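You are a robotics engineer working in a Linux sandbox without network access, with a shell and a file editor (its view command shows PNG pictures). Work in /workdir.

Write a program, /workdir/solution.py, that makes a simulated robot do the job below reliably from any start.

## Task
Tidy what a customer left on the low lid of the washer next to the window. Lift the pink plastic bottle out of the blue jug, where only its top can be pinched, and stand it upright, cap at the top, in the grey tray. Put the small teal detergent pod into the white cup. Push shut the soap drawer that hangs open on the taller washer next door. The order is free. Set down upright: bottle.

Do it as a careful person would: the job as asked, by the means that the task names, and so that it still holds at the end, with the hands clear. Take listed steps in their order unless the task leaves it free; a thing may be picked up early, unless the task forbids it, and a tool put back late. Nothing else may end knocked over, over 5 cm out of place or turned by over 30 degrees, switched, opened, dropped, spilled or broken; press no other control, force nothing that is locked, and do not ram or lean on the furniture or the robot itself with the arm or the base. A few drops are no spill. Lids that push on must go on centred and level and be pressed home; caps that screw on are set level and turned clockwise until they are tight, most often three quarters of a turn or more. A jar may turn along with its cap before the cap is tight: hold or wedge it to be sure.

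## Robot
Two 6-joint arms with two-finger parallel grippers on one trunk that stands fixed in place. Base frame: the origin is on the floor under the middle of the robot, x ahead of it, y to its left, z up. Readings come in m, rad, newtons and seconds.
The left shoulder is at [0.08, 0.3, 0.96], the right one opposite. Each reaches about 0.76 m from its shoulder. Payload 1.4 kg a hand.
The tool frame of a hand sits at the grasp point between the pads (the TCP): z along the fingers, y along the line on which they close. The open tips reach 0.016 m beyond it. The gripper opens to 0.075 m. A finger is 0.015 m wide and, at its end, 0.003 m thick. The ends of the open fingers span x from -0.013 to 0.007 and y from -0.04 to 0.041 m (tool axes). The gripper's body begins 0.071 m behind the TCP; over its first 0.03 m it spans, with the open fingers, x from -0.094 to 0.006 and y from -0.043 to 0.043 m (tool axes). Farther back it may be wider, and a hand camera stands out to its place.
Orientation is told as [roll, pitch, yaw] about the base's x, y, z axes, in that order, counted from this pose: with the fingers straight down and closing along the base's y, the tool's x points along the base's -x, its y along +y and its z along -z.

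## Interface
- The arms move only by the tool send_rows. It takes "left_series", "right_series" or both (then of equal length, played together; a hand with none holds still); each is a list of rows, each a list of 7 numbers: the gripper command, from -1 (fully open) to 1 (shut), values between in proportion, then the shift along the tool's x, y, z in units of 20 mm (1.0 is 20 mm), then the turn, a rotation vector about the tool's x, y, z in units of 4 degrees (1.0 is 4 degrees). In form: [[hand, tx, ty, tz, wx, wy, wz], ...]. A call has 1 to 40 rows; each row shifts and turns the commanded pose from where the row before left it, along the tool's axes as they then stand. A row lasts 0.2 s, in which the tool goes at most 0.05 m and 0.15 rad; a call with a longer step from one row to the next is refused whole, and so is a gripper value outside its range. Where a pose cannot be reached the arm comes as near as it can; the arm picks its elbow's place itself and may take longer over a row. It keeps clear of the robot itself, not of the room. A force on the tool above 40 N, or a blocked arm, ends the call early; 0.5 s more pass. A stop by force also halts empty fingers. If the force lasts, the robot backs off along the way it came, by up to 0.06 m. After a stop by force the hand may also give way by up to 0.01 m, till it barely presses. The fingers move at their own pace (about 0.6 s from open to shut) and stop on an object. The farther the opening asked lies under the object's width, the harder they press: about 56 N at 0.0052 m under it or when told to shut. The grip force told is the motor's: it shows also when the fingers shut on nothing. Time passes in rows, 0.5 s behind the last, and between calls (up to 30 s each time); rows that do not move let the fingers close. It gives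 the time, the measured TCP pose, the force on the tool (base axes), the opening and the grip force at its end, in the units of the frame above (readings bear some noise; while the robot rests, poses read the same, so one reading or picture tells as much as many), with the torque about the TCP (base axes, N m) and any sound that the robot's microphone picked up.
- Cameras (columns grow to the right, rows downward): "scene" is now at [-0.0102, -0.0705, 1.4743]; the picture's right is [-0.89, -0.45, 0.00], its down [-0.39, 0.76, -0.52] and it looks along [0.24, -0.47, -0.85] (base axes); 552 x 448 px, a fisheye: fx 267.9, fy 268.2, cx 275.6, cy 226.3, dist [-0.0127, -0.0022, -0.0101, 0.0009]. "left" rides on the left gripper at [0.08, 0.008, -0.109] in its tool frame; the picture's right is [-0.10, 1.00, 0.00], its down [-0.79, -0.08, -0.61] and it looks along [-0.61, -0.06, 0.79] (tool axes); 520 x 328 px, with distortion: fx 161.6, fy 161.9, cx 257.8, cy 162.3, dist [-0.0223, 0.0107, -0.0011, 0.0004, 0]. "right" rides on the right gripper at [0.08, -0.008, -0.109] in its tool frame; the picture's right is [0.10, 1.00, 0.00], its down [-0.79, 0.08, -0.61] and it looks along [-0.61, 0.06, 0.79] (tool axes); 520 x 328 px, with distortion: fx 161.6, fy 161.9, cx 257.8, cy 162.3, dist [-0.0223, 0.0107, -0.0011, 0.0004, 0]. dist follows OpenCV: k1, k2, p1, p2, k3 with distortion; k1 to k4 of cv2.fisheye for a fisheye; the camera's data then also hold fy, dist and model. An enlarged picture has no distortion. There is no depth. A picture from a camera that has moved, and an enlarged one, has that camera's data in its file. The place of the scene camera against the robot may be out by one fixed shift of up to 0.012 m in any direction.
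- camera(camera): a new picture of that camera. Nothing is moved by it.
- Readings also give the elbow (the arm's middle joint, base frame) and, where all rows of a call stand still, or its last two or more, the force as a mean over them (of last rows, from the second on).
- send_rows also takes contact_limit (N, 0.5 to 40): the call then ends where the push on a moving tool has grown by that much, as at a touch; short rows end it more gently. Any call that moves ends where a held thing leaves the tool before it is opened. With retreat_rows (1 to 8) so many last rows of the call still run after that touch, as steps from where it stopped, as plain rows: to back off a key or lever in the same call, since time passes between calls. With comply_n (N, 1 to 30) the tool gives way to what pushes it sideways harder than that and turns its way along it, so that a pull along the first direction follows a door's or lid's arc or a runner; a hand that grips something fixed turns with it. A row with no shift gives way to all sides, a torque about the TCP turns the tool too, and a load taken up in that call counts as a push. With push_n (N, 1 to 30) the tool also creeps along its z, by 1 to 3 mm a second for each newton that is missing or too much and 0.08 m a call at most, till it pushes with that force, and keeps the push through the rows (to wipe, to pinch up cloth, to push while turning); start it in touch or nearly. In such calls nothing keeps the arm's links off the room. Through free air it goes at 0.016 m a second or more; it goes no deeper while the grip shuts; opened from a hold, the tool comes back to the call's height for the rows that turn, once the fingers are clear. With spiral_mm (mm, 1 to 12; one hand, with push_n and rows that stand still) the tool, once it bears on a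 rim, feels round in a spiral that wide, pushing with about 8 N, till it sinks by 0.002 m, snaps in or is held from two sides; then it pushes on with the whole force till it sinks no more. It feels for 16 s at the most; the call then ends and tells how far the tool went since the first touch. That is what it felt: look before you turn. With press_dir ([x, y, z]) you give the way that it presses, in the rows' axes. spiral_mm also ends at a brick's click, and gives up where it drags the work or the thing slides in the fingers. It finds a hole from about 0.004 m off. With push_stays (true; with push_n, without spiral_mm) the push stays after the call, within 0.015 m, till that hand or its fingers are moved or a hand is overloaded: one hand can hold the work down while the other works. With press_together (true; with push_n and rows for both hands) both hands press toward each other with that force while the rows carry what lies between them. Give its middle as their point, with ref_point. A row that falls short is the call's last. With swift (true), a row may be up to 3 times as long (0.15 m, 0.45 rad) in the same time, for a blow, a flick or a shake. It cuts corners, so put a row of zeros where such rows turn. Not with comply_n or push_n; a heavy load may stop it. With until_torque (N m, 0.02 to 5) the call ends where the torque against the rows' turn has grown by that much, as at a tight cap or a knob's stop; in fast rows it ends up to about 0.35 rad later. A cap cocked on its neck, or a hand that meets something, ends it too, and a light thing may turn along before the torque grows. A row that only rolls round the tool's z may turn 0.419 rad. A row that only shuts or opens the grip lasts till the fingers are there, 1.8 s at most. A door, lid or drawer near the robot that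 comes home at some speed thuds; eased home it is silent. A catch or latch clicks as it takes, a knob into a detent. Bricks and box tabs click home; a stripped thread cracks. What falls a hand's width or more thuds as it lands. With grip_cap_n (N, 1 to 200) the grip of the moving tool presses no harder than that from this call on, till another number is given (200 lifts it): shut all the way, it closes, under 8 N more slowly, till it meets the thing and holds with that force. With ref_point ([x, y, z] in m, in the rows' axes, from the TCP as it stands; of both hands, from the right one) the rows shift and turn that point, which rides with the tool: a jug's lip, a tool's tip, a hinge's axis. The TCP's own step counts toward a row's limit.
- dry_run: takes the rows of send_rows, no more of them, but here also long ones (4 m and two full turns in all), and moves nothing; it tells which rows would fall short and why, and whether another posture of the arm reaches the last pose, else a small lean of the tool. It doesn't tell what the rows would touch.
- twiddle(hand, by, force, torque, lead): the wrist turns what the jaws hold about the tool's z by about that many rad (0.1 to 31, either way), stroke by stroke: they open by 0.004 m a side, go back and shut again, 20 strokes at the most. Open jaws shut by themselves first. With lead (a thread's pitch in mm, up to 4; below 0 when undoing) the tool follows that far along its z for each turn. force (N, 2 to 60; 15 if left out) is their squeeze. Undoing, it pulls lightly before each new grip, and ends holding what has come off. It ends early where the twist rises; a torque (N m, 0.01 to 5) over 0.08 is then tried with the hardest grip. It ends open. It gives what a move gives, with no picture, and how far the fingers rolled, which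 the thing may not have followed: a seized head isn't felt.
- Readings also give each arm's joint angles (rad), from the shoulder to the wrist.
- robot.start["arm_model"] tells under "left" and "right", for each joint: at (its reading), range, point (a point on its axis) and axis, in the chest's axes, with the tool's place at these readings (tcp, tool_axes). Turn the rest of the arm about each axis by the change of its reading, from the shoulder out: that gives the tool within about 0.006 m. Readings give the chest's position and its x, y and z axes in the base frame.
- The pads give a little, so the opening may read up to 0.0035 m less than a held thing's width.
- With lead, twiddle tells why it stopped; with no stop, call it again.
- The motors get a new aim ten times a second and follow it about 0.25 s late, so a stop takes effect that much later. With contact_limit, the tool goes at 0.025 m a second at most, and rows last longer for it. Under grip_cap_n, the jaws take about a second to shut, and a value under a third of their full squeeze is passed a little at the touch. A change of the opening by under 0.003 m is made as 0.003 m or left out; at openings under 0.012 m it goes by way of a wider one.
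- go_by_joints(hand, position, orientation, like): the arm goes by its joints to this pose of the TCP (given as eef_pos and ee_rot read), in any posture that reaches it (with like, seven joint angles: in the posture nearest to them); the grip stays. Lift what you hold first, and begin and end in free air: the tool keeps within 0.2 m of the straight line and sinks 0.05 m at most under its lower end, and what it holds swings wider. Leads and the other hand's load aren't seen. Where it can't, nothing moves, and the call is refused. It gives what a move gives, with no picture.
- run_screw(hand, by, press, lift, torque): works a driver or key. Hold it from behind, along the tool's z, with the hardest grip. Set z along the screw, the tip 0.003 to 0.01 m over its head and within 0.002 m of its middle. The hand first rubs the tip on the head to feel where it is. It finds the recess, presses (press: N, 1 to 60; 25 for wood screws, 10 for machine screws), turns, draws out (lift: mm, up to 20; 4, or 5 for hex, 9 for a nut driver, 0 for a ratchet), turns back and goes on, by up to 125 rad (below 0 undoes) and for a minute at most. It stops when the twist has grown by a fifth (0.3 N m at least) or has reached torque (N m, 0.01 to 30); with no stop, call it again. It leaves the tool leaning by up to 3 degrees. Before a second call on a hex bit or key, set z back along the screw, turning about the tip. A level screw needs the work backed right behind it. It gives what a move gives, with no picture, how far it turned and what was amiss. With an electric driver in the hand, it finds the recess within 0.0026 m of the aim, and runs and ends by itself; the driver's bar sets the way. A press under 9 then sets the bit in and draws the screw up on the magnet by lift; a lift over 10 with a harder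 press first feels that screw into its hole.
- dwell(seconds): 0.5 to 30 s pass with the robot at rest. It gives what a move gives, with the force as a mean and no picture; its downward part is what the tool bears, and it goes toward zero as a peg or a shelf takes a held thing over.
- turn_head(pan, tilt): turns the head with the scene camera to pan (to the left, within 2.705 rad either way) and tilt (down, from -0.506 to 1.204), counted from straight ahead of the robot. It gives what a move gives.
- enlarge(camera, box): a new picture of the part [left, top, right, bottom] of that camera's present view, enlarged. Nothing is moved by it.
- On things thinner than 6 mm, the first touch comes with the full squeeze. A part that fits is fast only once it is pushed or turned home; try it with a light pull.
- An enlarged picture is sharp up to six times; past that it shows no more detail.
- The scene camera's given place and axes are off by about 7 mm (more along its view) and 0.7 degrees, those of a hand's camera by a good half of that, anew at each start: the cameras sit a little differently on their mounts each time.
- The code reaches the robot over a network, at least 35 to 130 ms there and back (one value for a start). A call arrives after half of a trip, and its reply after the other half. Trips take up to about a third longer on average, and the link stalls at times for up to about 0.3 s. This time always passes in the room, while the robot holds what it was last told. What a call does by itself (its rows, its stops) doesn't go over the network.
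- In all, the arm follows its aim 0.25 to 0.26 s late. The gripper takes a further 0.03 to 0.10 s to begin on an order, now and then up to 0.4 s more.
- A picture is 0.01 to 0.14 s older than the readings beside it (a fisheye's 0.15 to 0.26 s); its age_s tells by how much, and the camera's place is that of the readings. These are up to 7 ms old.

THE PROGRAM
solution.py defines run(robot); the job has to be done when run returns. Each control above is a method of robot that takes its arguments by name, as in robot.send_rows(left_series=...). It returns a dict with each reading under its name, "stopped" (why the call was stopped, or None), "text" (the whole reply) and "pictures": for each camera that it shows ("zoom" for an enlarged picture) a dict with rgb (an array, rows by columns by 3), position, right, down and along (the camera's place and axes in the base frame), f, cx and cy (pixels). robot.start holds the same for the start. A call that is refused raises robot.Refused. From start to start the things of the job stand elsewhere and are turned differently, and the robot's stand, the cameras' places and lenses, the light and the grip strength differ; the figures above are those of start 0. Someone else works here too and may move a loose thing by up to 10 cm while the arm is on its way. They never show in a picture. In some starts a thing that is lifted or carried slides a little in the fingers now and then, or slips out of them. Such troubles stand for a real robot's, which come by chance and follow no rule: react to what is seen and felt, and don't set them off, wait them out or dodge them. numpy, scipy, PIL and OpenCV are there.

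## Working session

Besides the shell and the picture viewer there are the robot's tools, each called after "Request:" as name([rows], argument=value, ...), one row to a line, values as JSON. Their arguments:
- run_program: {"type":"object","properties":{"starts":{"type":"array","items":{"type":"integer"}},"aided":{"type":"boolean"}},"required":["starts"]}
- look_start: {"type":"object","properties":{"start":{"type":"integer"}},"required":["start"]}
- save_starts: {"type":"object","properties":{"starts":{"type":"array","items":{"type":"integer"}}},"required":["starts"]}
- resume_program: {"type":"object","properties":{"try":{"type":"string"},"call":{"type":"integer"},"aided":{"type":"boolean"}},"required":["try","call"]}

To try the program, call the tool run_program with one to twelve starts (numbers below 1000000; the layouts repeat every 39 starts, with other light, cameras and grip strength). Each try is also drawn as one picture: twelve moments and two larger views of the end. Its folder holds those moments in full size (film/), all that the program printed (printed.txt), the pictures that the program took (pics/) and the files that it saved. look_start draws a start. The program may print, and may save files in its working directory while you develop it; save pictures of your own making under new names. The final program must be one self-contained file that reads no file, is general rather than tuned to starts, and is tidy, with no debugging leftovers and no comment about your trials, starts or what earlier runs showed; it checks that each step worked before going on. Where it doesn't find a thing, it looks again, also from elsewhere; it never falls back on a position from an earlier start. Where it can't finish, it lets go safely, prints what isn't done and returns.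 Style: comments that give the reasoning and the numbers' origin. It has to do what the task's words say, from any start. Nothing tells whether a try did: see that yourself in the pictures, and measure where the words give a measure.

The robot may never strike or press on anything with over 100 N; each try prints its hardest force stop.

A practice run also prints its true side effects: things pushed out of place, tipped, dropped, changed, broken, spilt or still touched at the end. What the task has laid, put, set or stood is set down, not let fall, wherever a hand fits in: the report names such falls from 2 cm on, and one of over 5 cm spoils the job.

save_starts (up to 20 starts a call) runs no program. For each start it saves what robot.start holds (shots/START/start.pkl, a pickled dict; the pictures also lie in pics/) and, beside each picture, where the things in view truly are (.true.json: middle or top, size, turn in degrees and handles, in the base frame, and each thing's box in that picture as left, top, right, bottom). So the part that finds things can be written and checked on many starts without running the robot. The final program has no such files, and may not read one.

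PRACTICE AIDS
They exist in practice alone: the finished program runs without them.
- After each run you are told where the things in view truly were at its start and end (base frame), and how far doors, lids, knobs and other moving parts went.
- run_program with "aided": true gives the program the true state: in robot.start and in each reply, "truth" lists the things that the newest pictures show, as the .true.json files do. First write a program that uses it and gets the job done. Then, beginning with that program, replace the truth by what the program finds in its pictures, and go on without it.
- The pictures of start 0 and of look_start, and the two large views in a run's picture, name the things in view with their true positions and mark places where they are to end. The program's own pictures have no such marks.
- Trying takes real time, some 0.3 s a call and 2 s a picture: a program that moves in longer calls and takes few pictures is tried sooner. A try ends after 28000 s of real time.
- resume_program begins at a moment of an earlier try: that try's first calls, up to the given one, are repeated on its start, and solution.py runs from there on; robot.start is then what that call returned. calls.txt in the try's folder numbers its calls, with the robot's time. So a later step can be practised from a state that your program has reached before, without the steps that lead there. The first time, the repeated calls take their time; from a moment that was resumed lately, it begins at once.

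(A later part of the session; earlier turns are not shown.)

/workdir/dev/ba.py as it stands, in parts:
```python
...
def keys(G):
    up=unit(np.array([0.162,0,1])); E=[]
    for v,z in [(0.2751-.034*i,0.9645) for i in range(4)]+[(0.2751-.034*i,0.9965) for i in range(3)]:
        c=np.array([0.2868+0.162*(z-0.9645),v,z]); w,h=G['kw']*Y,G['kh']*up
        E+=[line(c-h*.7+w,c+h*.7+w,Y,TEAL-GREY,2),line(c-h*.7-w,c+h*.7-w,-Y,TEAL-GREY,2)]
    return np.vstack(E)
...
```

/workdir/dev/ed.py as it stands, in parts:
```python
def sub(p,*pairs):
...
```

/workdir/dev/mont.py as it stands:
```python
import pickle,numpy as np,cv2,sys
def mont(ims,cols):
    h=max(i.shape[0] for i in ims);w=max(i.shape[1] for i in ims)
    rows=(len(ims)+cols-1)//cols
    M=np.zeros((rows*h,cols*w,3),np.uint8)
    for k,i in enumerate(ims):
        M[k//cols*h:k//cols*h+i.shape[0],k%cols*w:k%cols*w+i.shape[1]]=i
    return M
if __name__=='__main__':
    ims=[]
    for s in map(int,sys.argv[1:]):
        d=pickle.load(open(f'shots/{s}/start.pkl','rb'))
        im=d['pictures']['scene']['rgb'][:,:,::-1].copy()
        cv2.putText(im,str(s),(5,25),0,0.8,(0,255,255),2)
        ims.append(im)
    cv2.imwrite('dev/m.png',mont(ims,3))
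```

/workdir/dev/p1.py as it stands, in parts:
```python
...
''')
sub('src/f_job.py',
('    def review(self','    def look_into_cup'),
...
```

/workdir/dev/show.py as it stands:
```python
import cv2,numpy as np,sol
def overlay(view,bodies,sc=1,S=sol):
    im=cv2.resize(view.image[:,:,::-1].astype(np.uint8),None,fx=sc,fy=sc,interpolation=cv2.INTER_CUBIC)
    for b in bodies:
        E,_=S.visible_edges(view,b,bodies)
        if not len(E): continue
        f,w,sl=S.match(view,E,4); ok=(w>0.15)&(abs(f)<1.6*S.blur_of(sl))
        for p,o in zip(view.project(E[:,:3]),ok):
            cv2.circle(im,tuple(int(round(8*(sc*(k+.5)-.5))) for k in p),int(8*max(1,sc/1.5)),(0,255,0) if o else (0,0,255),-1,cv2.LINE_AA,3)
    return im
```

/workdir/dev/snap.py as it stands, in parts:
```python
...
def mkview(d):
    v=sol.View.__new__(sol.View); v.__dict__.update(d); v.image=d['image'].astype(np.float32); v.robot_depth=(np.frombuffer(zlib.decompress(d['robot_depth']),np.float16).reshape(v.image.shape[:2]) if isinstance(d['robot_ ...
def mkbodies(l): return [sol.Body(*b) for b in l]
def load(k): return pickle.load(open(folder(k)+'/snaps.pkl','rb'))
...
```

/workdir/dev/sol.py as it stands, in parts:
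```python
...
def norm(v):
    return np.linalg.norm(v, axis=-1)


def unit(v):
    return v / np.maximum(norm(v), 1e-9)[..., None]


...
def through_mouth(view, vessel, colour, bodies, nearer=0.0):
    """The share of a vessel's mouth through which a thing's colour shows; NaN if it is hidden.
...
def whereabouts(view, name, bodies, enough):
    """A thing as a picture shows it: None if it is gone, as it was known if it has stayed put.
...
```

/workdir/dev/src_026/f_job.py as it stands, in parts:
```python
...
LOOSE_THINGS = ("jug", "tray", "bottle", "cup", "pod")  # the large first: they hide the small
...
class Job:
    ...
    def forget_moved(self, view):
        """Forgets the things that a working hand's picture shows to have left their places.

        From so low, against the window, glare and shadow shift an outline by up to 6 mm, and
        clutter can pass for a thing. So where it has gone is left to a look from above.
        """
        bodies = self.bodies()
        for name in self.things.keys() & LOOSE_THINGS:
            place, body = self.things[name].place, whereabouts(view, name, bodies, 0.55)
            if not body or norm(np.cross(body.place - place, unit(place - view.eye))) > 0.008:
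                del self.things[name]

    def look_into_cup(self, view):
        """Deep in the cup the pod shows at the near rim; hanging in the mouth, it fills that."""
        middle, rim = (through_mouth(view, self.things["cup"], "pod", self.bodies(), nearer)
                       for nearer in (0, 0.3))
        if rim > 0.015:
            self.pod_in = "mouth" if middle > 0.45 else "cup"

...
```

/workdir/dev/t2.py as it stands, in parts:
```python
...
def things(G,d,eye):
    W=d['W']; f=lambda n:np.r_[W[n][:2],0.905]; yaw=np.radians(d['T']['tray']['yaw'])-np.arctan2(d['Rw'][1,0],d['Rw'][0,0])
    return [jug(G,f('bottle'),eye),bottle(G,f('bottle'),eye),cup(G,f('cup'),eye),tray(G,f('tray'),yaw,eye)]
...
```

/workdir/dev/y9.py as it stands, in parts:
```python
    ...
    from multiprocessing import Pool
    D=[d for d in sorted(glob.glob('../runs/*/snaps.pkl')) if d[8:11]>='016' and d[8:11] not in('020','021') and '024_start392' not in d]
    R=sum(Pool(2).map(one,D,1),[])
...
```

```bash
cd /workdir/dev; awk '$1>=40 && $1<=48' ../runs/026_start410/log.txt | cut -c1-190; echo; awk '$1>=96 && $1<=122' ../runs/026_start408/log.txt | grep -v -E 'travel|glide|grip' | cut -c1-190
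```

```text
 40   83.2   grip right n1 at [-0.238 -0.262  1.012] p63 b2.30 err  lead [ 0 -2 -2] F [ 0.  0. -0.] gap 0.075 0.1
 41   86.5   travel right n1 at [-0.133 -0.056  1.061] p43 b1.45 err [-2.8  1.4  1.1] lead [ 3 -1 -1] F [-3. -1. -2.] gap 0.075 0.1
 42   86.5 lens right [-0.0016  0.0012  0.0008]
 43   86.5 look right ((0.015, 0.05),) 0.00 d [-7.3  4.2 -5.8] [1.4 1.9 0.8] off [ 0.4  0.2  0.2  1.9 -1.6  1.1] [-2  7  0]
 43   86.5 #9 right jug 72/95 e[-3  1  0]; tray 82/86 e[-1  1  0]; bott 30/62 e[-2  1  1]; cup 61/48 e[-1  2 -1]; pod 100/74 e[0 1 1]; draw 100/46 open -1; wash 78/90
 44   91.9   grip right n1 at [-0.14  -0.052  1.056] p41 b1.44 err  lead [ 3 -2 -1] F [-4. -1. -3.] gap 0.064 0.1
 45   91.9    TRUTH pod [10. -8.  1.] 0
 46   94.5    TRUTH pod [ 36. -28.  -1.] 0
 46   95.4   travel right n2 at [ 0.011 -0.07   0.995] p32 b0.55 err [ 1.1 -3.   1.1] lead [ 0 -3 -5] F [-6. -2. -4.] gap 0.064 0.1
 47   95.4 #10 head jug 83/96 e[-3  1  0]; tray 100/94 e[-1  1  0]; bott 29/85 e[-2  1  1]; draw 50/79 open -1; wash 40/91
 48   95.4 look right ((0.008, 0.025), 'pod') 0.00 d [-0.1 -0.4 -0. ] [-0.3  0.4 -0. ] off [ 0.   0.1  0.3  2.  -1.   0.8] [-2  9  0]
 48   95.4 #11 right jug 65/95 e[-3  1  0]; tray 42/86 e[-1  1  0]; bott 20/80 e[-2  1  1]; cup 99/47 e[-1  2 -1]; pod 100/4 e[-43  41   1]; wash 22/90
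 48   95.4    search pod ok None
 48   95.4    search cup NONE None
 48   95.4 !! Trouble('not found: pod')

 98  136.8 == look_down
103  145.6 look right ((0.008, 0.025),) 0.00 d [-1.9  1.7  0.7] [-0.   0.7 -0.1] off [-0.4 -0.4  0.4  1.1  0.4  6.2] [-9 -5 -4]
103  145.6 #20 right jug 47/53 e[-3  2  0]; tray 27/61 e[0 2 0]; bott 12/100 e[-3  1  1]; cup 100/94 e[ 1 -1 -1]; wash 36/94
103  145.6    search jug NONE None
103  145.6    through_mouth pod 0.00 slant 27
103  145.6    through_mouth pod 0.01 slant 27
103  145.6    search pod NONE None
105  152.4    through_mouth pod 0.00 slant 52
105  152.4    through_mouth pod 0.00 slant 52
105  152.4    search pod NONE None
105  152.4 #21 head jug 80/91 e[-3  2  0]; tray 100/89 e[0 2 0]; bott 28/59 e[-3  1  1]; cup 100/89 e[ 1 -1 -1]; draw 51/79 open -1; wash 47/95
105  152.4 == look_down
107  158.7 look right ((0.008, 0.025),) 0.00 d [-2.2 -0.1  1.4] [0.  0.2 0.2] off [-0.6 -0.6  0.3  1.   0.3  6.3] [-10  -3  -4]
107  158.7 #22 right jug 27/81 e[-3  2  0]; tray 58/61 e[0 2 0]; bott 34/87 e[-3  1  1]; cup 100/85 e[ 1 -1 -1]; wash 34/94
107  158.7    through_mouth pod 0.00 slant 33
107  158.7    through_mouth pod 0.00 slant 33
107  158.7    search pod NONE None
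108  158.7    through_mouth pod 0.00 slant 52
108  158.7    through_mouth pod 0.00 slant 52
108  158.7    search pod NONE None
108  158.7 #23 head jug 80/88 e[-3  2  0]; tray 100/88 e[0 2 0]; bott 28/61 e[-3  1  1]; cup 100/88 e[ 1 -1 -1]; draw 51/77 open -1; wash 47/96
108  158.7 == look_down
110  162.4 look right ((0.008, 0.025),) 0.00 d [-1.8  0.8  1.7] [-0.   0.4 -0.1] off [-0.3 -0.5  0.3  0.9 -0.3  6.4] [-12  -3  -3]
110  162.4 #24 right jug 78/84 e[-3  2  0]; tray 47/67 e[0 2 0]; bott 35/92 e[-3  1  1]; wash 27/93
110  162.4    search pod NONE None
111  162.4    search pod NONE None
111  162.4 #25 head jug 55/91 e[-3  2  0]; tray 100/89 e[0 2 0]; bott 9/49 e[-3  1  1]; draw 51/81 open -1; wash 42/95
111  162.4 == look_down
115  179.1 look left ((0.008, 0.025),) 0.00 d [-4.9 -1.9 -0.3] [0.4 0.2 0.1] off [-1.8  0.2 -0.1  2.3  2.7  1.9] [-7  3  1]
115  179.1 #26 left jug 18/100 e[-3  2  0]; tray 100/93 e[0 2 0]; wash 31/89
115  179.1    search pod NONE None
116  179.1    through_mouth pod 0.00 slant 52
116  179.1    through_mouth pod 0.00 slant 52
116  179.1    search pod NONE None
116  179.1 #27 head jug 80/92 e[-3  2  0]; tray 88/89 e[0 2 0]; bott 28/63 e[-3  1  1]; cup 100/88 e[ 1 -1 -1]; draw 51/77 open -1; wash 41/95
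116  179.1 == look_down
122  197.7 look right ((0.008, 0.025),) 0.00 d [ 3.2 -1.4 -2.9] [-0.  -0.4 -0.2] off [-0.4 -0.4  0.2  1.1  0.2  6.2] [-9 -5 -5]
122  197.7 #28 right jug 42/50 e[-3  2  0]; tray 25/47 e[0 2 0]; bott 12/100 e[-3  1  1]; cup 100/93 e[ 1 -1 -1]; wash 36/94
122  197.7    search jug NONE None
122  197.7    search tray NONE None
122  197.7    through_mouth pod 0.00 slant 26
122  197.7    through_mouth pod 0.01 slant 26
122  197.7    search pod NONE None
122  197.7 == move_bottle
```

```bash
cd /workdir/dev; cat crop.py; cat snap.py | head -40; awk '$1>=182 && $1<=200' ../runs/026_start408/log.txt | grep -E 'through' | cut -c1-190; ls ../runs/026_start408/pics | sed -n '18,32p' | tr '\n' ' '
```

```text
import sys,numpy as np,cv2,sol
from snap import *
name=sys.argv[1]; cols=int(sys.argv[2]); ims=[]
for a in sys.argv[3:]:
    k,idx=a.split(':'); S=load(k)
    for i in idx.split(','):
        raw=i.endswith('r'); i=int(i.rstrip('r')); s=S[i]; v=mkview(s['view']); F=s['F']; t=F[0].T@(np.array(s['T'][name]['centre'])-F[1])
        h=int(np.clip(dict(pod=.04,cup=.07).get(name,.13)*v.focal[0]/v.local(t)[2],15,100)); sc=150/h
        im=overlay(v,[] if raw else mkbodies(s['bodies']),sc); c=((v.project(t)+.5)*sc).astype(int); cv2.circle(im,tuple(c.tolist()),2,(0,0,255),-1)
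        im=np.ascontiguousarray(np.pad(im,((150,150),(150,150),(0,0)))[c[1]:c[1]+300,c[0]:c[0]+300]); cv2.putText(im,f'{k[-8:]}:{i}',(3,14),0,0.5,(0,255,255),1); ims.append(im)
cv2.imwrite('m.png',mont(ims,cols))
import zlib,pickle,glob,sys,cv2,numpy as np,sol
from show import overlay
from mont import mont
def folder(k): return sorted(glob.glob(f'/workdir/runs/{k}*' if '_' in k else f'/workdir/runs/*_start{k}'))[-1]
def mkview(d):
    v=sol.View.__new__(sol.View); v.__dict__.update(d); v.image=d['image'].astype(np.float32); v.robot_depth=(np.frombuffer(zlib.decompress(d['robot_depth']),np.float16).reshape(v.image.shape[:2]) if isinstance(d['robot_depth'],bytes) else d['robot_depth']).astype(np.float32); v.edge_maps=sol.sharp_edges(v.image); v.darkest_near=cv2.erode(v.image.min(-1),np.ones((5,5))); return v
def mkbodies(l): return [sol.Body(*b) for b in l]
def load(k): return pickle.load(open(folder(k)+'/snaps.pkl','rb'))
if __name__=='__main__':
    cols=int(sys.argv[1]); sc=float(sys.argv[2]); ims=[]
    for a in sys.argv[3:]:
        k,idx=a.split(':'); S=load(k)
        for i in idx.split(','):
            raw=i.endswith('r'); i=int(i.rstrip('r')); s=S[i]; v=mkview(s['view'])
            im=overlay(v,[] if raw else mkbodies(s['bodies'])+[sol.WASHERS],sc)
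            if not raw:
                m=cv2.resize((v.robot_depth<8).astype(np.uint8),im.shape[1::-1],interpolation=cv2.INTER_NEAREST); cv2.drawContours(im,cv2.findContours(m,cv2.RETR_LIST,cv2.CHAIN_APPROX_SIMPLE)[0],-1,(0,255,255),1)
            if s['tag']=='head': im=im[int(70*sc):int(440*sc)]
            cv2.putText(im,f'{k}:{i}',(3,14),0,0.5,(0,255,255),1); ims.append(im)
    cv2.imwrite('/workdir/dev/m.png',mont(ims,cols))
182  276.2    through_mouth pod 0.00 slant 52
182  276.2    through_mouth pod 0.00 slant 52
184  282.8    through_mouth jug 1.00 slant 37
184  282.8    through_mouth pod 0.00 slant 32
184  282.8    through_mouth pod 0.00 slant 32
185  282.8    through_mouth pod 0.00 slant 52
185  282.8    through_mouth pod 0.00 slant 52
194  307.2    through_mouth pod 0.00 slant 52
194  307.2    through_mouth pod 0.00 slant 52
200  325.2    through_mouth pod 0.01 slant 24
200  325.2    through_mouth pod 0.06 slant 24
022_zoom.png 023_left.json 023_left.png 028_left.json 028_left.png 032_left.json 032_left.png 042_zoom.json 042_zoom.png 044_zoom.json 044_zoom.png 048_zoom.json 048_zoom.png 049_right.json 049_right.png 
```

```bash
cd /workdir/dev; grep -E '^200' ../runs/026_start408/log.txt | grep '#' | cut -c1-30; python -W ignore crop.py cup 4 026_start408:20r,22r,24r,24,28r,$(grep -E '^200' ../runs/026_start408/log.txt | grep -o '#[0-9]*' | head -1 | tr -d '#')r 026_start412:$(grep -B2 'through_mouth pod' ../runs/026_start412/log.txt | grep -o '#[0-9]*' | head -1 | tr -d '#')r 026_start413:$(grep -B2 'through_mouth pod' ../runs/026_start413/log.txt | grep -o '#[0-9]*' | head -1 | tr -d '#')r; grep -h 'through_mouth pod' ../runs/026_start4{05,06,07,09,10,11,12,13,14,15,16}/log.txt | awk '{print $5,$7}' | tr '\n' ';'
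```

```text
200  325.2 #49 right jug 12/85
0.00 51;0.00 51;0.18 11;0.26 11;0.16 17;0.25 17;0.00 52;0.00 52;0.18 13;0.23 13;0.00 46;0.00 46;0.19 13;0.23 13;0.00 49;0.00 49;0.00 49;0.00 49;0.10 17;0.21 17;0.00 49;0.00 49;0.26 7;0.28 7;0.00 53;0.00 53;0.00 24;0.05 24;0.00 51;0.00 51;0.26 17;0.32 17;0.00 50;0.00 50;0.00 50;0.00 50;0.01 20;0.13 20;0.00 49;0.00 49;0.00 49;0.00 49;0.11 17;0.19 17;0.00 51;0.00 51;0.06 18;0.13 18;
```

View /workdir/dev/m.png

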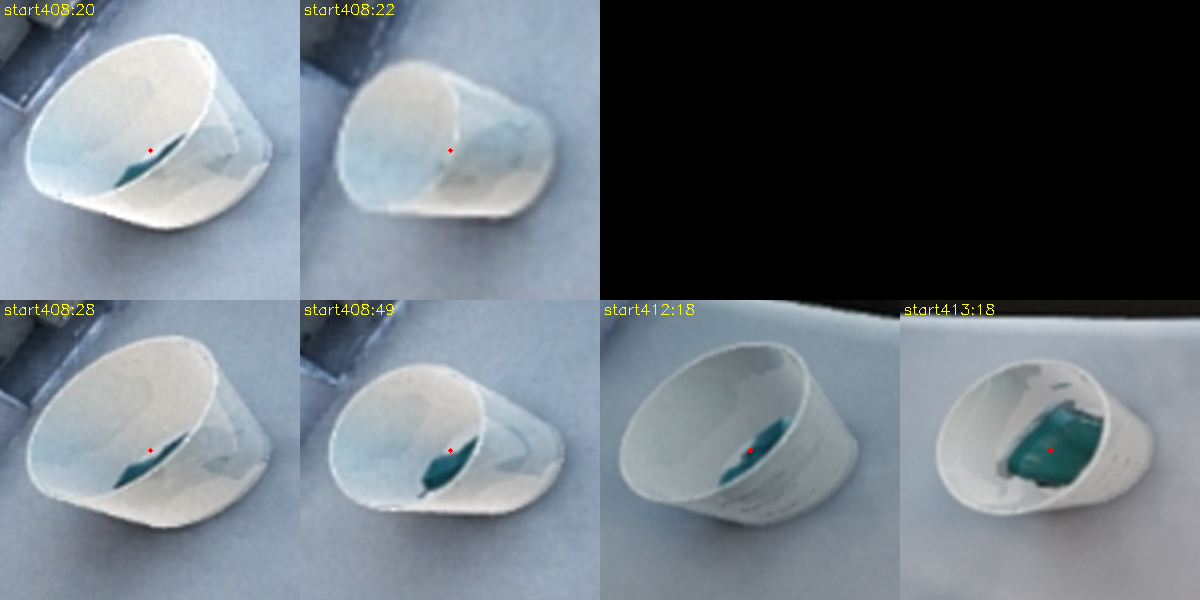

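```bash
cd /workdir/dev; cat > z1.py <<'EOF'
import pickle,glob,sys,numpy as np,sol
from sol import *
from snap import mkview,mkbodies
def one(d):
    o=[]
    for i,s in enumerate(pickle.load(open(d,'rb'))):
        if s['tag'] in('left','right','head') and s['F'] and 'pod' in s['T'] and 'cup' in s['T'] and 'pod' not in s['held'] and 'cup' not in s['held']:
            B=mkbodies(s['bodies']); c=[b for b in B if b.name=='cup']
            if not c: continue
            c=c[0]; v=mkview(s['view']); sl=np.degrees(np.arccos(unit(v.eye-c.place)[2]))
            if sl>58 or (s['tag']!='head' and sl>45): continue
            B=[b for b in B if b.name!='pod']
            inn=np.hypot(*np.subtract(s['T']['pod']['centre'],s['T']['cup']['centre'])[:2])<0.03
            o.append((d[8:-10]+':%d'%i,s['tag'],inn,sl,*[through_mouth(v,c,'pod',B,n) for n in(0.3,0.5,0.7)]))
    return o
if __name__=='__main__':
    from multiprocessing import Pool
    D=[d for d in sorted(glob.glob('../runs/*/snaps.pkl')) if d[8:11]>='016' and d[8:11] not in('020','021') and '024_start392' not in d]
    R=[r for r in sum(Pool(2).map(one,D,1),[]) if r[4]==r[4]]
    print(len(R),sum(not r[2] for r in R))
    f=lambda r:'%s %s in%d sl%.0f %.3f %.3f %.3f'%r
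    for r in sorted([r for r in R if not r[2]],key=lambda r:-np.nan_to_num(r[5]))[:6]: print(f(r))
    print()
    for r in sorted([r for r in R if r[2] and r[1]!='head' and r[3]>21],key=lambda r:r[3]): print(f(r))
EOF
time OMP_NUM_THREADS=1 python -W ignore z1.py | head -50
```

```text
559 319
016_start30:0 head in0 sl48 0.000 0.000 0.000
016_start30:3 head in0 sl48 0.000 0.000 0.000
016_start30:7 head in0 sl48 0.000 0.000 0.000
016_start30:10 head in0 sl48 0.000 0.000 0.000
016_start30:11 right in0 sl13 0.000 0.000 0.000
016_start30:12 right in0 sl11 0.000 0.000 0.000

017_start53:42 right in1 sl21 0.141 0.165 0.139
025_start404:52 right in1 sl21 0.357 0.260 0.164
025_start404:58 right in1 sl21 0.134 0.134 0.148
018_start102:19 right in1 sl22 0.116 0.119 0.128
026_start408:49 right in1 sl24 0.063 0.062 0.081
026_start412:18 right in1 sl24 0.054 0.061 0.053
018_start100:18 right in1 sl26 0.224 0.211 0.217
026_start408:28 right in1 sl26 0.012 0.010 0.006
026_start408:20 right in1 sl27 0.007 0.006 0.004
026_start408:43 right in1 sl32 0.000 0.000 0.000
026_start408:22 right in1 sl33 0.000 0.000 0.000
025_start404:55 right in1 sl40 0.763 0.632 0.485
025_start404:56 right in1 sl42 0.000 0.000 0.000
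018_start93:48 right in1 sl43 0.733 0.622 0.504
real	1m15.052s
user	2m22.735s
sys	0m5.398s
```

```bash
cd /workdir/dev; python - <<'EOF'
from ed import sub
sub('src/f_job.py','        if rim > 0.015:\n','        if rim > 0.003:  # a sliver will do: an empty cup shows no teal at all\n')
EOF
python build.py; awk '$1>=94 && $1<=108' ../runs/026_start406/log.txt | grep -v -E 'travel|glide|grip' | cut -c1-200
```

```text
 97  158.6 #29 head jug 100/96 e[7 2 0]; tray 79/88 e[1 1 0]; cup 50/83 e[0 3 0]; draw 52/78 open -1; pod 100/97 e[2 2 0]; bott 85/94 e[0 1 0]; wash 48/96
 97  158.6 == put_pod_in_cup
100  163.7 #30 head jug 100/96 e[7 2 0]; tray 79/84 e[1 1 0]; draw 52/77 open -1; pod 78/97 e[2 2 0]; bott 85/94 e[0 1 0]; wash 47/96
101  163.7 look right ((0.008, 0.025), 'pod') 0.00 d [ 1.6 -0.1 -2.8] [ 0.2 -0.9 -0.4] off [ 0.3 -0.6 -0.3 -2.9 -1.1  0. ] [ -6 -13  -4]
101  163.7 #31 right jug 48/75 e[7 2 0]; tray 66/87 e[1 1 0]; cup 51/95 e[0 3 0]; pod 100/97 e[2 2 0]; bott 84/50 e[0 1 0]; wash 11/74
101  163.7    search bottle NONE None
101  163.7    search_bottle  NONE None
104  168.5 look right ((0.003, 0.01), 'pod') 0.00 d [-1.2  0.3  0.5] [0.4 0.1 0.5] off [ 0.2 -0.6 -0.2 -3.  -1.4  0.5] [ -7 -11  -4]
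104  168.5 #32 right jug 52/93 e[7 2 0]; tray 50/79 e[1 1 0]; cup 41/92 e[0 3 0]; pod 100/97 e[2 2 0]; bott 75/14 e[0 1 0]; wash 4/78
104  168.5    search bottle NONE None
104  168.5    search_bottle  NONE None
104  168.5 !! Trouble('not found: bottle')
108  176.7    search tray ok None
108  176.7    through_mouth jug 1.00 slant 48
108  176.7    search bottle ok None
108  176.7    search cup NONE None
108  176.7 #33 head jug 100/97 e[7 2 0]; tray 79/88 e[1 1 0]; cup 44/71 e[0 3 0]; draw 52/82 open -1; pod 100/97 e[2 2 0]; bott 85/91 e[0 2 0]; wash 48/96
108  176.7 == put_pod_in_cup
```

```bash
cd /workdir/dev; python - <<'EOF'
from ed import sub
sub('src/f_job.py',('        for name in self.things.keys() & LOOSE_THINGS:','    def look_into_cup'),
'''        for name in self.things.keys() & LOOSE_THINGS:
            place = self.things[name].place
            # From farther off, a shift of 10 cm doesn't bring even the tray up to the hand.
            if norm((place - view.place)[:2]) < 0.3:
                body = whereabouts(view, name, bodies, 0.55)
                if not body or norm(np.cross(body.place - place, unit(place - view.eye))) > 0.008:
                    del self.things[name]

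''')
EOF
python build.py dev; awk 'length>100' src/*.py; cp -r src src_027
```

```text
(no output)
```

Request:
run_program(starts=[417,418,419,420,421,422,423,424,425,426,427,428], aided=true)

```text
start 417: the program ran to its end; ended at 208 s after 150 calls; force stops 0; side effects: none; picture: runs/027_start417/film.png
truly, at the start (base frame, m): opened softener bottle middle [0.657, -0.333, 1.008], turned -96.0 degrees; counter catch tray middle [0.629, -0.079, 0.935], turned -162.0 degrees; detergent pod middle [0.55, -0.439, 0.914], turned 67.0 degrees; dosing cup middle [0.603, -0.545, 0.948], turned -73.0 degrees; washer 3 soap drawer middle [0.539, 0.187, 0.794], slid to 0.1 (shut 0.0, open 0.15); washer 3 stop key middle [0.604, 0.308, 0.934], slid to -0.0 (shut 0.0, open 0.003); wringer drip jug middle [0.657, -0.333, 0.97], turned -96.0 degrees; washer 4 soap drawer middle [0.563, -0.51, 0.794], slid to 0.0 (shut 0.0, open 0.15); washer 3 rinse key middle [0.622, 0.482, 0.927], slid to -0.0 (shut 0.0, open 0.003); washer 3 quick key middle [0.625, 0.516, 0.927], slid to -0.0 (shut 0.0, open 0.003); washer 3 cold key middle [0.63, 0.516, 0.959], slid to -0.0 (shut 0.0, open 0.003); lid middle [0.657, -0.333, 1.099], turned -96.0 degrees; washer 3 gentle key middle [0.629, 0.55, 0.927], slid to -0.0 (shut 0.0, open 0.003); washer 3 warm key middle [0.634, 0.549, 0.959], slid to -0.0 (shut 0.0, open 0.003); washer 4 door middle [0.544, -0.236, 0.572], turned to 0.0 degrees (shut 0.0, open 92.0); washer 3 normal key middle [0.633, 0.584, 0.927], slid to -0.0 (shut 0.0, open 0.003)
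truly, at the end (base frame, m): opened softener bottle middle [0.63, -0.069, 1.008], turned -71.0 degrees; counter catch tray middle [0.629, -0.079, 0.935], turned -162.0 degrees; detergent pod middle [0.609, -0.549, 0.931]; dosing cup middle [0.604, -0.546, 0.948], turned -73.0 degrees; washer 3 soap drawer middle [0.638, 0.176, 0.794], slid to 0.0 (shut 0.0, open 0.15); washer 3 start key middle [0.609, 0.358, 0.934], slid to -0.0 (shut 0.0, open 0.003); washer 3 rinse key middle [0.622, 0.482, 0.927], slid to -0.0 (shut 0.0, open 0.003); washer 3 stop key middle [0.604, 0.308, 0.934], slid to -0.0 (shut 0.0, open 0.003); washer 3 cold key middle [0.63, 0.516, 0.959], slid to -0.0 (shut 0.0, open 0.003); washer 3 quick key middle [0.625, 0.516, 0.927], slid to -0.0 (shut 0.0, open 0.003); washer 3 warm key middle [0.634, 0.549, 0.959], slid to -0.0 (shut 0.0, open 0.003); washer 3 gentle key middle [0.629, 0.55, 0.927], slid to -0.0 (shut 0.0, open 0.003); washer 4 soap drawer middle [0.563, -0.51, 0.794], slid to 0.0 (shut 0.0, open 0.15); washer 3 hot key middle [0.638, 0.583, 0.959], slid to -0.0 (shut 0.0, open 0.003); washer 3 normal key middle [0.633, 0.584, 0.927], slid to -0.0 (shut 0.0, open 0.003); wringer drip jug middle [0.653, -0.333, 0.97], turned -96.0 degrees
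truly, parts that move: washer 3 soap drawer slides from 0 (shut) to 150 (open) mm: 100 at the start, 0 to 100 on the way, 0 at the end; washer 3 stop key slides from 0 (shut) to 3 (open) mm: -0 at the start, -0 to -0 on the way, -0 at the end; washer 4 soap drawer slides from 0 (shut) to 150 (open) mm: 0 at the start, 0 to 0 on the way, 0 at the end; washer 3 rinse key slides from 0 (shut) to 3 (open) mm: -0 at the start, -0 to -0 on the way, -0 at the end; washer 3 quick key slides from 0 (shut) to 3 (open) mm: -0 at the start, -0 to -0 on the way, -0 at the end; washer 3 cold key slides from 0 (shut) to 3 (open) mm: -0 at the start, -0 to -0 on the way, -0 at the end; washer 3 gentle key slides from 0 (shut) to 3 (open) mm: -0 at the start, -0 to -0 on the way, -0 at the end; washer 3 warm key slides from 0 (shut) to 3 (open) mm: -0 at the start, -0 to -0 on the way, -0 at the end
All done.

start 418: the program ran to its end; ended at 232 s after 163 calls; force stops 0; side effects: none; picture: runs/027_start418/film.png
truly, at the start (base frame, m): opened softener bottle middle [0.699, -0.238, 1.008], turned -95.0 degrees; counter catch tray middle [0.738, -0.062, 0.935], turned 113.0 degrees; detergent pod middle [0.655, -0.346, 0.914], turned 179.0 degrees; dosing cup middle [0.735, -0.413, 0.948], turned -126.0 degrees; washer 3 soap drawer middle [0.562, 0.194, 0.794], slid to 0.1 (shut 0.0, open 0.15); washer 4 soap drawer middle [0.602, -0.502, 0.794], slid to 0.0 (shut 0.0, open 0.15); washer 3 rinse key middle [0.637, 0.491, 0.927], slid to -0.0 (shut 0.0, open 0.003); wringer drip jug middle [0.699, -0.238, 0.97], turned -95.0 degrees; washer 3 quick key middle [0.64, 0.525, 0.927], slid to -0.0 (shut 0.0, open 0.003); washer 3 gentle key middle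 [0.643, 0.559, 0.927], slid to -0.0 (shut 0.0, open 0.003); washer 4 door middle [0.576, -0.228, 0.572], turned to 0.0 degrees (shut 0.0, open 92.0); lid middle [0.699, -0.238, 1.099], turned -95.0 degrees; washer 3 normal key middle [0.646, 0.593, 0.927], slid to -0.0 (shut 0.0, open 0.003); washer 3 hot key middle [0.651, 0.593, 0.959], slid to -0.0 (shut 0.0, open 0.003); washer 3 door middle [0.635, 0.459, 0.572], turned to 0.0 degrees (shut 0.0, open 112.0)
truly, at the end (base frame, m): opened softener bottle middle [0.715, -0.069, 1.008], turned -81.0 degrees; counter catch tray middle [0.738, -0.062, 0.935], turned 113.0 degrees; dosing cup middle [0.731, -0.414, 0.948], turned -126.0 degrees; washer 3 soap drawer middle [0.661, 0.186, 0.794], slid to -0.0 (shut 0.0, open 0.15); washer 3 start key middle [0.628, 0.367, 0.934], slid to -0.0 (shut 0.0, open 0.003); washer 3 rinse key middle [0.637, 0.491, 0.927], slid to -0.0 (shut 0.0, open 0.003); washer 3 stop key middle [0.624, 0.317, 0.934], slid to -0.0 (shut 0.0, open 0.003); washer 3 cold key middle [0.646, 0.525, 0.959], slid to -0.0 (shut 0.0, open 0.003); washer 3 quick key middle [0.64, 0.525, 0.927], slid to -0.0 (shut 0.0, open 0.003); washer 3 warm key middle [0.648, 0.559, 0.959], slid to -0.0 (shut 0.0, open 0.003); washer 3 gentle key middle [0.643, 0.559, 0.927], slid to -0.0 (shut 0.0, open 0.003); washer 3 hot key middle [0.651, 0.593, 0.959], slid to -0.0 (shut 0.0, open 0.003); washer 3 normal key middle [0.646, 0.593, 0.927], slid to -0.0 (shut 0.0, open 0.003); washer 4 soap drawer middle [0.602, -0.502, 0.794], slid to 0.0 (shut 0.0, open 0.15)
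truly, parts that move: washer 3 soap drawer slides from 0 (shut) to 150 (open) mm: 100 at the start, -0 to 100 on the way, -0 at the end; washer 4 soap drawer slides from 0 (shut) to 150 (open) mm: 0 at the start, 0 to 0 on the way, 0 at the end; washer 3 rinse key slides from 0 (shut) to 3 (open) mm: -0 at the start, -0 to -0 on the way, -0 at the end; washer 3 quick key slides from 0 (shut) to 3 (open) mm: -0 at the start, -0 to -0 on the way, -0 at the end; washer 3 gentle key slides from 0 (shut) to 3 (open) mm: -0 at the start, -0 to -0 on the way, -0 at the end; washer 4 door turns from 0 (shut) to 92 (open) degrees: 0 at the start, 0 to 0 on the way, 0 at the end; washer 3 normal key slides from 0 (shut) to 3 (open) mm: -0 at the start, -0 to -0 on the way, -0 at the end; washer 3 hot key slides from 0 (shut) to 3 (open) mm: -0 at the start, -0 to -0 on the way, -0 at the end
All done.

start 419: the program ran to its end; ended at 226 s after 149 calls; force stops 0; side effects: none; picture: runs/027_start419/film.png
truly, at the start (base frame, m): opened softener bottle middle [0.657, -0.319, 1.008], turned -96.0 degrees; counter catch tray middle [0.671, -0.062, 0.935], turned 9.0 degrees; detergent pod middle [0.537, -0.528, 0.914], turned -172.0 degrees; dosing cup middle [0.69, -0.507, 0.948], turned -68.0 degrees; washer 3 soap drawer middle [0.529, 0.156, 0.794], slid to 0.1 (shut 0.0, open 0.15); washer 3 stop key middle [0.593, 0.278, 0.934], slid to -0.0 (shut 0.0, open 0.003); washer 3 start key middle [0.598, 0.327, 0.934], slid to -0.0 (shut 0.0, open 0.003); washer 3 rinse key middle [0.609, 0.452, 0.927], slid to -0.0 (shut 0.0, open 0.003); wringer drip jug middle [0.657, -0.319, 0.97], turned -96.0 degrees; washer 3 quick key middle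 [0.612, 0.486, 0.927], slid to -0.0 (shut 0.0, open 0.003); washer 3 cold key middle [0.618, 0.485, 0.959], slid to -0.0 (shut 0.0, open 0.003); washer 4 soap drawer middle [0.56, -0.541, 0.794], slid to 0.0 (shut 0.0, open 0.15); washer 3 gentle key middle [0.616, 0.519, 0.927], slid to -0.0 (shut 0.0, open 0.003); washer 3 warm key middle [0.621, 0.519, 0.959], slid to -0.0 (shut 0.0, open 0.003); washer 3 normal key middle [0.619, 0.553, 0.927], slid to -0.0 (shut 0.0, open 0.003); lid middle [0.657, -0.319, 1.099], turned -96.0 degrees
truly, at the end (base frame, m): opened softener bottle middle [0.676, -0.07, 1.008], turned -74.0 degrees; counter catch tray middle [0.671, -0.062, 0.935], turned 9.0 degrees; detergent pod middle [0.682, -0.506, 0.929]; dosing cup middle [0.684, -0.507, 0.948], turned -67.0 degrees; washer 3 soap drawer middle [0.629, 0.146, 0.794], slid to 0.0 (shut 0.0, open 0.15); washer 3 rinse key middle [0.609, 0.452, 0.927], slid to -0.0 (shut 0.0, open 0.003); washer 3 cold key middle [0.618, 0.485, 0.959], slid to -0.0 (shut 0.0, open 0.003); washer 3 quick key middle [0.612, 0.486, 0.927], slid to -0.0 (shut 0.0, open 0.003); washer 3 start key middle [0.598, 0.327, 0.934], slid to -0.0 (shut 0.0, open 0.003); washer 3 warm key middle [0.621, 0.519, 0.959], slid to -0.0 (shut 0.0, open 0.003); washer 3 gentle key middle [0.616, 0.519, 0.927], slid to -0.0 (shut 0.0, open 0.003); washer 3 stop key middle [0.593, 0.278, 0.934], slid to -0.0 (shut 0.0, open 0.003); washer 3 hot key middle [0.624, 0.553, 0.959], slid to -0.0 (shut 0.0, open 0.003); washer 3 normal key middle [0.619, 0.553, 0.927], slid to -0.0 (shut 0.0, open 0.003); washer 4 soap drawer middle [0.56, -0.541, 0.794], slid to 0.0 (shut 0.0, open 0.15); wringer drip jug middle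 [0.657, -0.319, 0.97], turned -95.0 degrees
truly, parts that move: washer 3 soap drawer slides from 0 (shut) to 150 (open) mm: 100 at the start, -0 to 100 on the way, 0 at the end; washer 3 stop key slides from 0 (shut) to 3 (open) mm: -0 at the start, -0 to -0 on the way, -0 at the end; washer 3 start key slides from 0 (shut) to 3 (open) mm: -0 at the start, -0 to -0 on the way, -0 at the end; washer 3 rinse key slides from 0 (shut) to 3 (open) mm: -0 at the start, -0 to -0 on the way, -0 at the end; washer 3 quick key slides from 0 (shut) to 3 (open) mm: -0 at the start, -0 to -0 on the way, -0 at the end; washer 3 cold key slides from 0 (shut) to 3 (open) mm: -0 at the start, -0 to -0 on the way, -0 at the end; washer 4 soap drawer slides from 0 (shut) to 150 (open) mm: 0 at the start, 0 to 0 on the way, 0 at the end; washer 3 gentle key slides from 0 (shut) to 3 (open) mm: -0 at the start, -0 to -0 on the way, -0 at the end
All done.

start 420: the program ran to its end; ended at 302 s after 241 calls; force stops 0; side effects: none; picture: runs/027_start420/film.png
truly, at the start (base frame, m): opened softener bottle middle [0.654, -0.315, 1.008], turned -94.0 degrees; counter catch tray middle [0.633, -0.069, 0.935], turned -72.0 degrees; dosing cup middle [0.577, -0.419, 0.948], turned 138.0 degrees; washer 3 soap drawer middle [0.518, 0.193, 0.794], slid to 0.1 (shut 0.0, open 0.15); wringer drip jug middle [0.654, -0.315, 0.97], turned -94.0 degrees; washer 3 rinse key middle [0.591, 0.491, 0.927], slid to -0.0 (shut 0.0, open 0.003); washer 4 soap drawer middle [0.566, -0.503, 0.794], slid to 0.0 (shut 0.0, open 0.15); washer 3 quick key middle [0.594, 0.525, 0.927], slid to -0.0 (shut 0.0, open 0.003); washer 3 cold key middle [0.599, 0.524, 0.959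], slid to -0.0 (shut 0.0, open 0.003); washer 3 gentle key middle [0.596, 0.558, 0.927], slid to -0.0 (shut 0.0, open 0.003); washer 3 warm key middle [0.601, 0.558, 0.959], slid to -0.0 (shut 0.0, open 0.003); lid middle [0.654, -0.315, 1.099], turned -94.0 degrees; washer 4 door middle [0.537, -0.23, 0.572], turned to 0.0 degrees (shut 0.0, open 92.0); washer 3 normal key middle [0.599, 0.592, 0.927], slid to -0.0 (shut 0.0, open 0.003); washer 3 hot key middle [0.604, 0.592, 0.959], slid to -0.0 (shut 0.0, open 0.003); washer 3 door middle [0.589, 0.458, 0.572], turned to 0.0 degrees (shut 0.0, open 112.0)
truly, at the end (base frame, m): opened softener bottle middle [0.629, -0.071, 1.008], turned -70.0 degrees; counter catch tray middle [0.633, -0.069, 0.935], turned -72.0 degrees; dosing cup middle [0.576, -0.422, 0.948], turned 134.0 degrees; washer 3 soap drawer middle [0.618, 0.185, 0.794], slid to -0.0 (shut 0.0, open 0.15); washer 3 start key middle [0.583, 0.366, 0.934], slid to -0.0 (shut 0.0, open 0.003); washer 3 rinse key middle [0.591, 0.491, 0.927], slid to -0.0 (shut 0.0, open 0.003); washer 3 stop key middle [0.579, 0.316, 0.934], slid to -0.0 (shut 0.0, open 0.003); washer 3 cold key middle [0.599, 0.524, 0.959], slid to -0.0 (shut 0.0, open 0.003); washer 3 quick key middle [0.594, 0.525, 0.927], slid to -0.0 (shut 0.0, open 0.003); washer 3 warm key middle [0.601, 0.558, 0.959], slid to -0.0 (shut 0.0, open 0.003); washer 3 gentle key middle [0.596, 0.558, 0.927], slid to -0.0 (shut 0.0, open 0.003); washer 3 hot key middle [0.604, 0.592, 0.959], slid to -0.0 (shut 0.0, open 0.003); washer 3 normal key middle [0.599, 0.592, 0.927], slid to -0.0 (shut 0.0, open 0.003); washer 4 soap drawer middle [0.566, -0.503, 0.794], slid to 0.0 (shut 0.0, open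 0.15); wringer drip jug middle [0.65, -0.315, 0.97], turned -94.0 degrees; washer 3 vault lock middle [0.641, 0.702, 0.93], turned to 0.0 degrees (shut 0.0, open 90.0)
truly, parts that move: washer 3 soap drawer slides from 0 (shut) to 150 (open) mm: 100 at the start, -0 to 100 on the way, -0 at the end; washer 3 rinse key slides from 0 (shut) to 3 (open) mm: -0 at the start, -0 to -0 on the way, -0 at the end; washer 4 soap drawer slides from 0 (shut) to 150 (open) mm: 0 at the start, 0 to 0 on the way, 0 at the end; washer 3 quick key slides from 0 (shut) to 3 (open) mm: -0 at the start, -0 to -0 on the way, -0 at the end; washer 3 cold key slides from 0 (shut) to 3 (open) mm: -0 at the start, -0 to -0 on the way, -0 at the end; washer 3 gentle key slides from 0 (shut) to 3 (open) mm: -0 at the start, -0 to -0 on the way, -0 at the end; washer 3 warm key slides from 0 (shut) to 3 (open) mm: -0 at the start, -0 to -0 on the way, -0 at the end; washer 4 door turns from 0 (shut) to 92 (open) degrees: 0 at the start, 0 to 0 on the way, 0 at the end
All done.

start 421: the program ran to its end; ended at 215 s after 146 calls; force stops 0; side effects: none; picture: runs/027_start421/film.png
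truly, at the start (base frame, m): opened softener bottle middle [0.725, -0.126, 1.008], turned -91.0 degrees; counter catch tray middle [0.744, 0.081, 0.935], turned 172.0 degrees; detergent pod middle [0.611, -0.359, 0.914], turned -161.0 degrees; dosing cup middle [0.725, -0.379, 0.948], turned -24.0 degrees; washer 3 soap drawer middle [0.561, 0.27, 0.794], slid to 0.1 (shut 0.0, open 0.15); washer 3 stop key middle [0.615, 0.396, 0.934], slid to -0.0 (shut 0.0, open 0.003); washer 3 start key middle [0.616, 0.446, 0.934], slid to -0.0 (shut 0.0, open 0.003); washer 4 soap drawer middle [0.644, -0.422, 0.794], slid to 0.0 (shut 0.0, open 0.15); washer 3 rinse key middle [0.618, 0.571, 0.927], slid to -0.0 (shut 0.0, open 0.003); washer 3 quick key middle [0.619, 0.605, 0.927], slid to -0.0 (shut 0.0, open 0.003); wringer drip jug middle [0.725, -0.126, 0.97], turned -91.0 degrees; washer 3 cold key middle [0.624, 0.605, 0.959], slid to -0.0 (shut 0.0, open 0.003); washer 4 door middle [0.602, -0.151, 0.572], turned to 0.0 degrees (shut 0.0, open 92.0); washer 3 gentle key middle [0.62, 0.639, 0.927], slid to -0.0 (shut 0.0, open 0.003); lid middle [0.725, -0.126, 1.099], turned -91.0 degrees
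truly, at the end (base frame, m): opened softener bottle middle [0.72, 0.046, 1.008], turned -78.0 degrees; counter catch tray middle [0.744, 0.081, 0.935], turned 172.0 degrees; dosing cup middle [0.726, -0.379, 0.948], turned -24.0 degrees; washer 3 soap drawer middle [0.661, 0.267, 0.794], slid to -0.0 (shut 0.0, open 0.15); washer 3 start key middle [0.616, 0.446, 0.934], slid to -0.0 (shut 0.0, open 0.003); washer 3 stop key middle [0.615, 0.396, 0.934], slid to -0.0 (shut 0.0, open 0.003); washer 3 rinse key middle [0.618, 0.571, 0.927], slid to -0.0 (shut 0.0, open 0.003); washer 3 cold key middle [0.624, 0.605, 0.959], slid to -0.0 (shut 0.0, open 0.003); washer 3 quick key middle [0.619, 0.605, 0.927], slid to -0.0 (shut 0.0, open 0.003); washer 3 warm key middle [0.625, 0.639, 0.959], slid to -0.0 (shut 0.0, open 0.003); washer 3 gentle key middle [0.62, 0.639, 0.927], slid to -0.0 (shut 0.0, open 0.003); washer 3 hot key middle [0.626, 0.673, 0.959], slid to -0.0 (shut 0.0, open 0.003); washer 3 normal key middle [0.621, 0.673, 0.927], slid to -0.0 (shut 0.0, open 0.003); washer 4 soap drawer middle [0.644, -0.422, 0.794], slid to 0.0 (shut 0.0, open 0.15)
truly, parts that move: washer 3 soap drawer slides from 0 (shut) to 150 (open) mm: 100 at the start, -0 to 100 on the way, -0 at the end; washer 3 stop key slides from 0 (shut) to 3 (open) mm: -0 at the start, -0 to -0 on the way, -0 at the end; washer 3 start key slides from 0 (shut) to 3 (open) mm: -0 at the start, -0 to -0 on the way, -0 at the end; washer 4 soap drawer slides from 0 (shut) to 150 (open) mm: 0 at the start, 0 to 0 on the way, 0 at the end; washer 3 rinse key slides from 0 (shut) to 3 (open) mm: -0 at the start, -0 to -0 on the way, -0 at the end; washer 3 quick key slides from 0 (shut)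 to 3 (open) mm: -0 at the start, -0 to -0 on the way, -0 at the end; washer 3 cold key slides from 0 (shut) to 3 (open) mm: -0 at the start, -0 to -0 on the way, -0 at the end; washer 4 door turns from 0 (shut) to 92 (open) degrees: 0 at the start, 0 to 0 on the way, 0 at the end
All done.

start 422: the program ran to its end; ended at 216 s after 145 calls; force stops 0; side effects: none; picture: runs/027_start422/film.png
truly, at the start (base frame, m): opened softener bottle middle [0.739, -0.209, 1.008], turned -90.0 degrees; counter catch tray middle [0.747, -0.036, 0.935], turned 9.0 degrees; dosing cup middle [0.743, -0.344, 0.948], turned -143.0 degrees; washer 3 soap drawer middle [0.564, 0.225, 0.794], slid to 0.1 (shut 0.0, open 0.15); washer 3 start key middle [0.615, 0.402, 0.934], slid to -0.0 (shut 0.0, open 0.003); washer 3 rinse key middle [0.614, 0.527, 0.927], slid to -0.0 (shut 0.0, open 0.003); washer 4 soap drawer middle [0.665, -0.465, 0.794], slid to 0.0 (shut 0.0, open 0.15); washer 3 quick key middle [0.613, 0.561, 0.927], slid to -0.0 (shut 0.0, open 0.003); washer 3 cold key middle [0.619, 0.561, 0.959], slid to -0.0 (shut 0.0, open 0.003); wringer drip jug middle [0.739, -0.209, 0.97], turned -90.0 degrees; washer 3 gentle key middle [0.613, 0.595, 0.927], slid to -0.0 (shut 0.0, open 0.003); washer 3 warm key middle [0.619, 0.595, 0.959], slid to -0.0 (shut 0.0, open 0.003); washer 4 door middle [0.616, -0.195, 0.572], turned to 0.0 degrees (shut 0.0, open 92.0); washer 3 normal key middle [0.613, 0.629, 0.927], slid to -0.0 (shut 0.0, open 0.003); washer 3 hot key middle [0.619, 0.629, 0.959], slid to -0.0 (shut 0.0, open 0.003); lid middle [0.739, -0.209, 1.099], turned -90.0 degrees
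truly, at the end (base frame, m): opened softener bottle middle [0.745, -0.07, 1.008], turned -79.0 degrees; counter catch tray middle [0.747, -0.036, 0.935], turned 9.0 degrees; detergent pod middle [0.734, -0.343, 0.932]; dosing cup middle [0.741, -0.342, 0.948], turned -141.0 degrees; washer 3 soap drawer middle [0.664, 0.225, 0.794], slid to -0.0 (shut 0.0, open 0.15); washer 3 rinse key middle [0.614, 0.527, 0.927], slid to -0.0 (shut 0.0, open 0.003); washer 3 cold key middle [0.619, 0.561, 0.959], slid to -0.0 (shut 0.0, open 0.003); washer 3 quick key middle [0.613, 0.561, 0.927], slid to -0.0 (shut 0.0, open 0.003); washer 3 start key middle [0.615, 0.402, 0.934], slid to -0.0 (shut 0.0, open 0.003); washer 3 warm key middle [0.619, 0.595, 0.959], slid to -0.0 (shut 0.0, open 0.003); washer 3 gentle key middle [0.613, 0.595, 0.927], slid to -0.0 (shut 0.0, open 0.003); washer 3 stop key middle [0.615, 0.352, 0.934], slid to -0.0 (shut 0.0, open 0.003); washer 3 hot key middle [0.619, 0.629, 0.959], slid to -0.0 (shut 0.0, open 0.003); washer 3 normal key middle [0.613, 0.629, 0.927], slid to -0.0 (shut 0.0, open 0.003); washer 4 soap drawer middle [0.665, -0.465, 0.794], slid to 0.0 (shut 0.0, open 0.15); wringer drip jug middle [0.737, -0.209, 0.97], turned -90.0 degrees
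truly, parts that move: washer 3 soap drawer slides from 0 (shut) to 150 (open) mm: 100 at the start, -0 to 100 on the way, -0 at the end; washer 3 start key slides from 0 (shut) to 3 (open) mm: -0 at the start, -0 to -0 on the way, -0 at the end; washer 3 rinse key slides from 0 (shut) to 3 (open) mm: -0 at the start, -0 to -0 on the way, -0 at the end; washer 4 soap drawer slides from 0 (shut) to 150 (open) mm: 0 at the start, 0 to 0 on the way, 0 at the end; washer 3 quick key slides from 0 (shut) to 3 (open) mm: -0 at the start, -0 to -0 on the way, -0 at the end; washer 3 cold key slides from 0 (shut) to 3 (open) mm: -0 at the start, -0 to -0 on the way, -0 at the end; washer 3 gentle key slides from 0 (shut) to 3 (open) mm: -0 at the start, -0 to -0 on the way, -0 at the end; washer 3 warm key slides from 0 (shut) to 3 (open) mm: -0 at the start, -0 to -0 on the way, -0 at the end
All done.

start 423: the program ran to its end; ended at 237 s after 150 calls; force stops 0; side effects: none; picture: runs/027_start423/film.png
truly, at the start (base frame, m): opened softener bottle middle [0.76, 0.012, 1.008], turned -84.0 degrees; counter catch tray middle [0.706, 0.177, 0.935], turned 110.0 degrees; detergent pod middle [0.615, -0.069, 0.914], turned 112.0 degrees; dosing cup middle [0.659, -0.227, 0.948], turned 29.0 degrees; washer 3 soap drawer middle [0.489, 0.321, 0.794], slid to 0.1 (shut 0.0, open 0.15); washer 3 stop key middle [0.526, 0.453, 0.934], slid to -0.0 (shut 0.0, open 0.003); washer 3 start key middle [0.52, 0.503, 0.934], slid to -0.0 (shut 0.0, open 0.003); washer 4 soap drawer middle [0.666, -0.354, 0.794], slid to 0.0 (shut 0.0, open 0.15); washer 4 door middle [0.587, -0.091, 0.572], turned to 0.0 degrees (shut 0.0, open 92.0); washer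 3 door middle [0.51, 0.595, 0.572], turned to 0.0 degrees (shut 0.0, open 112.0)
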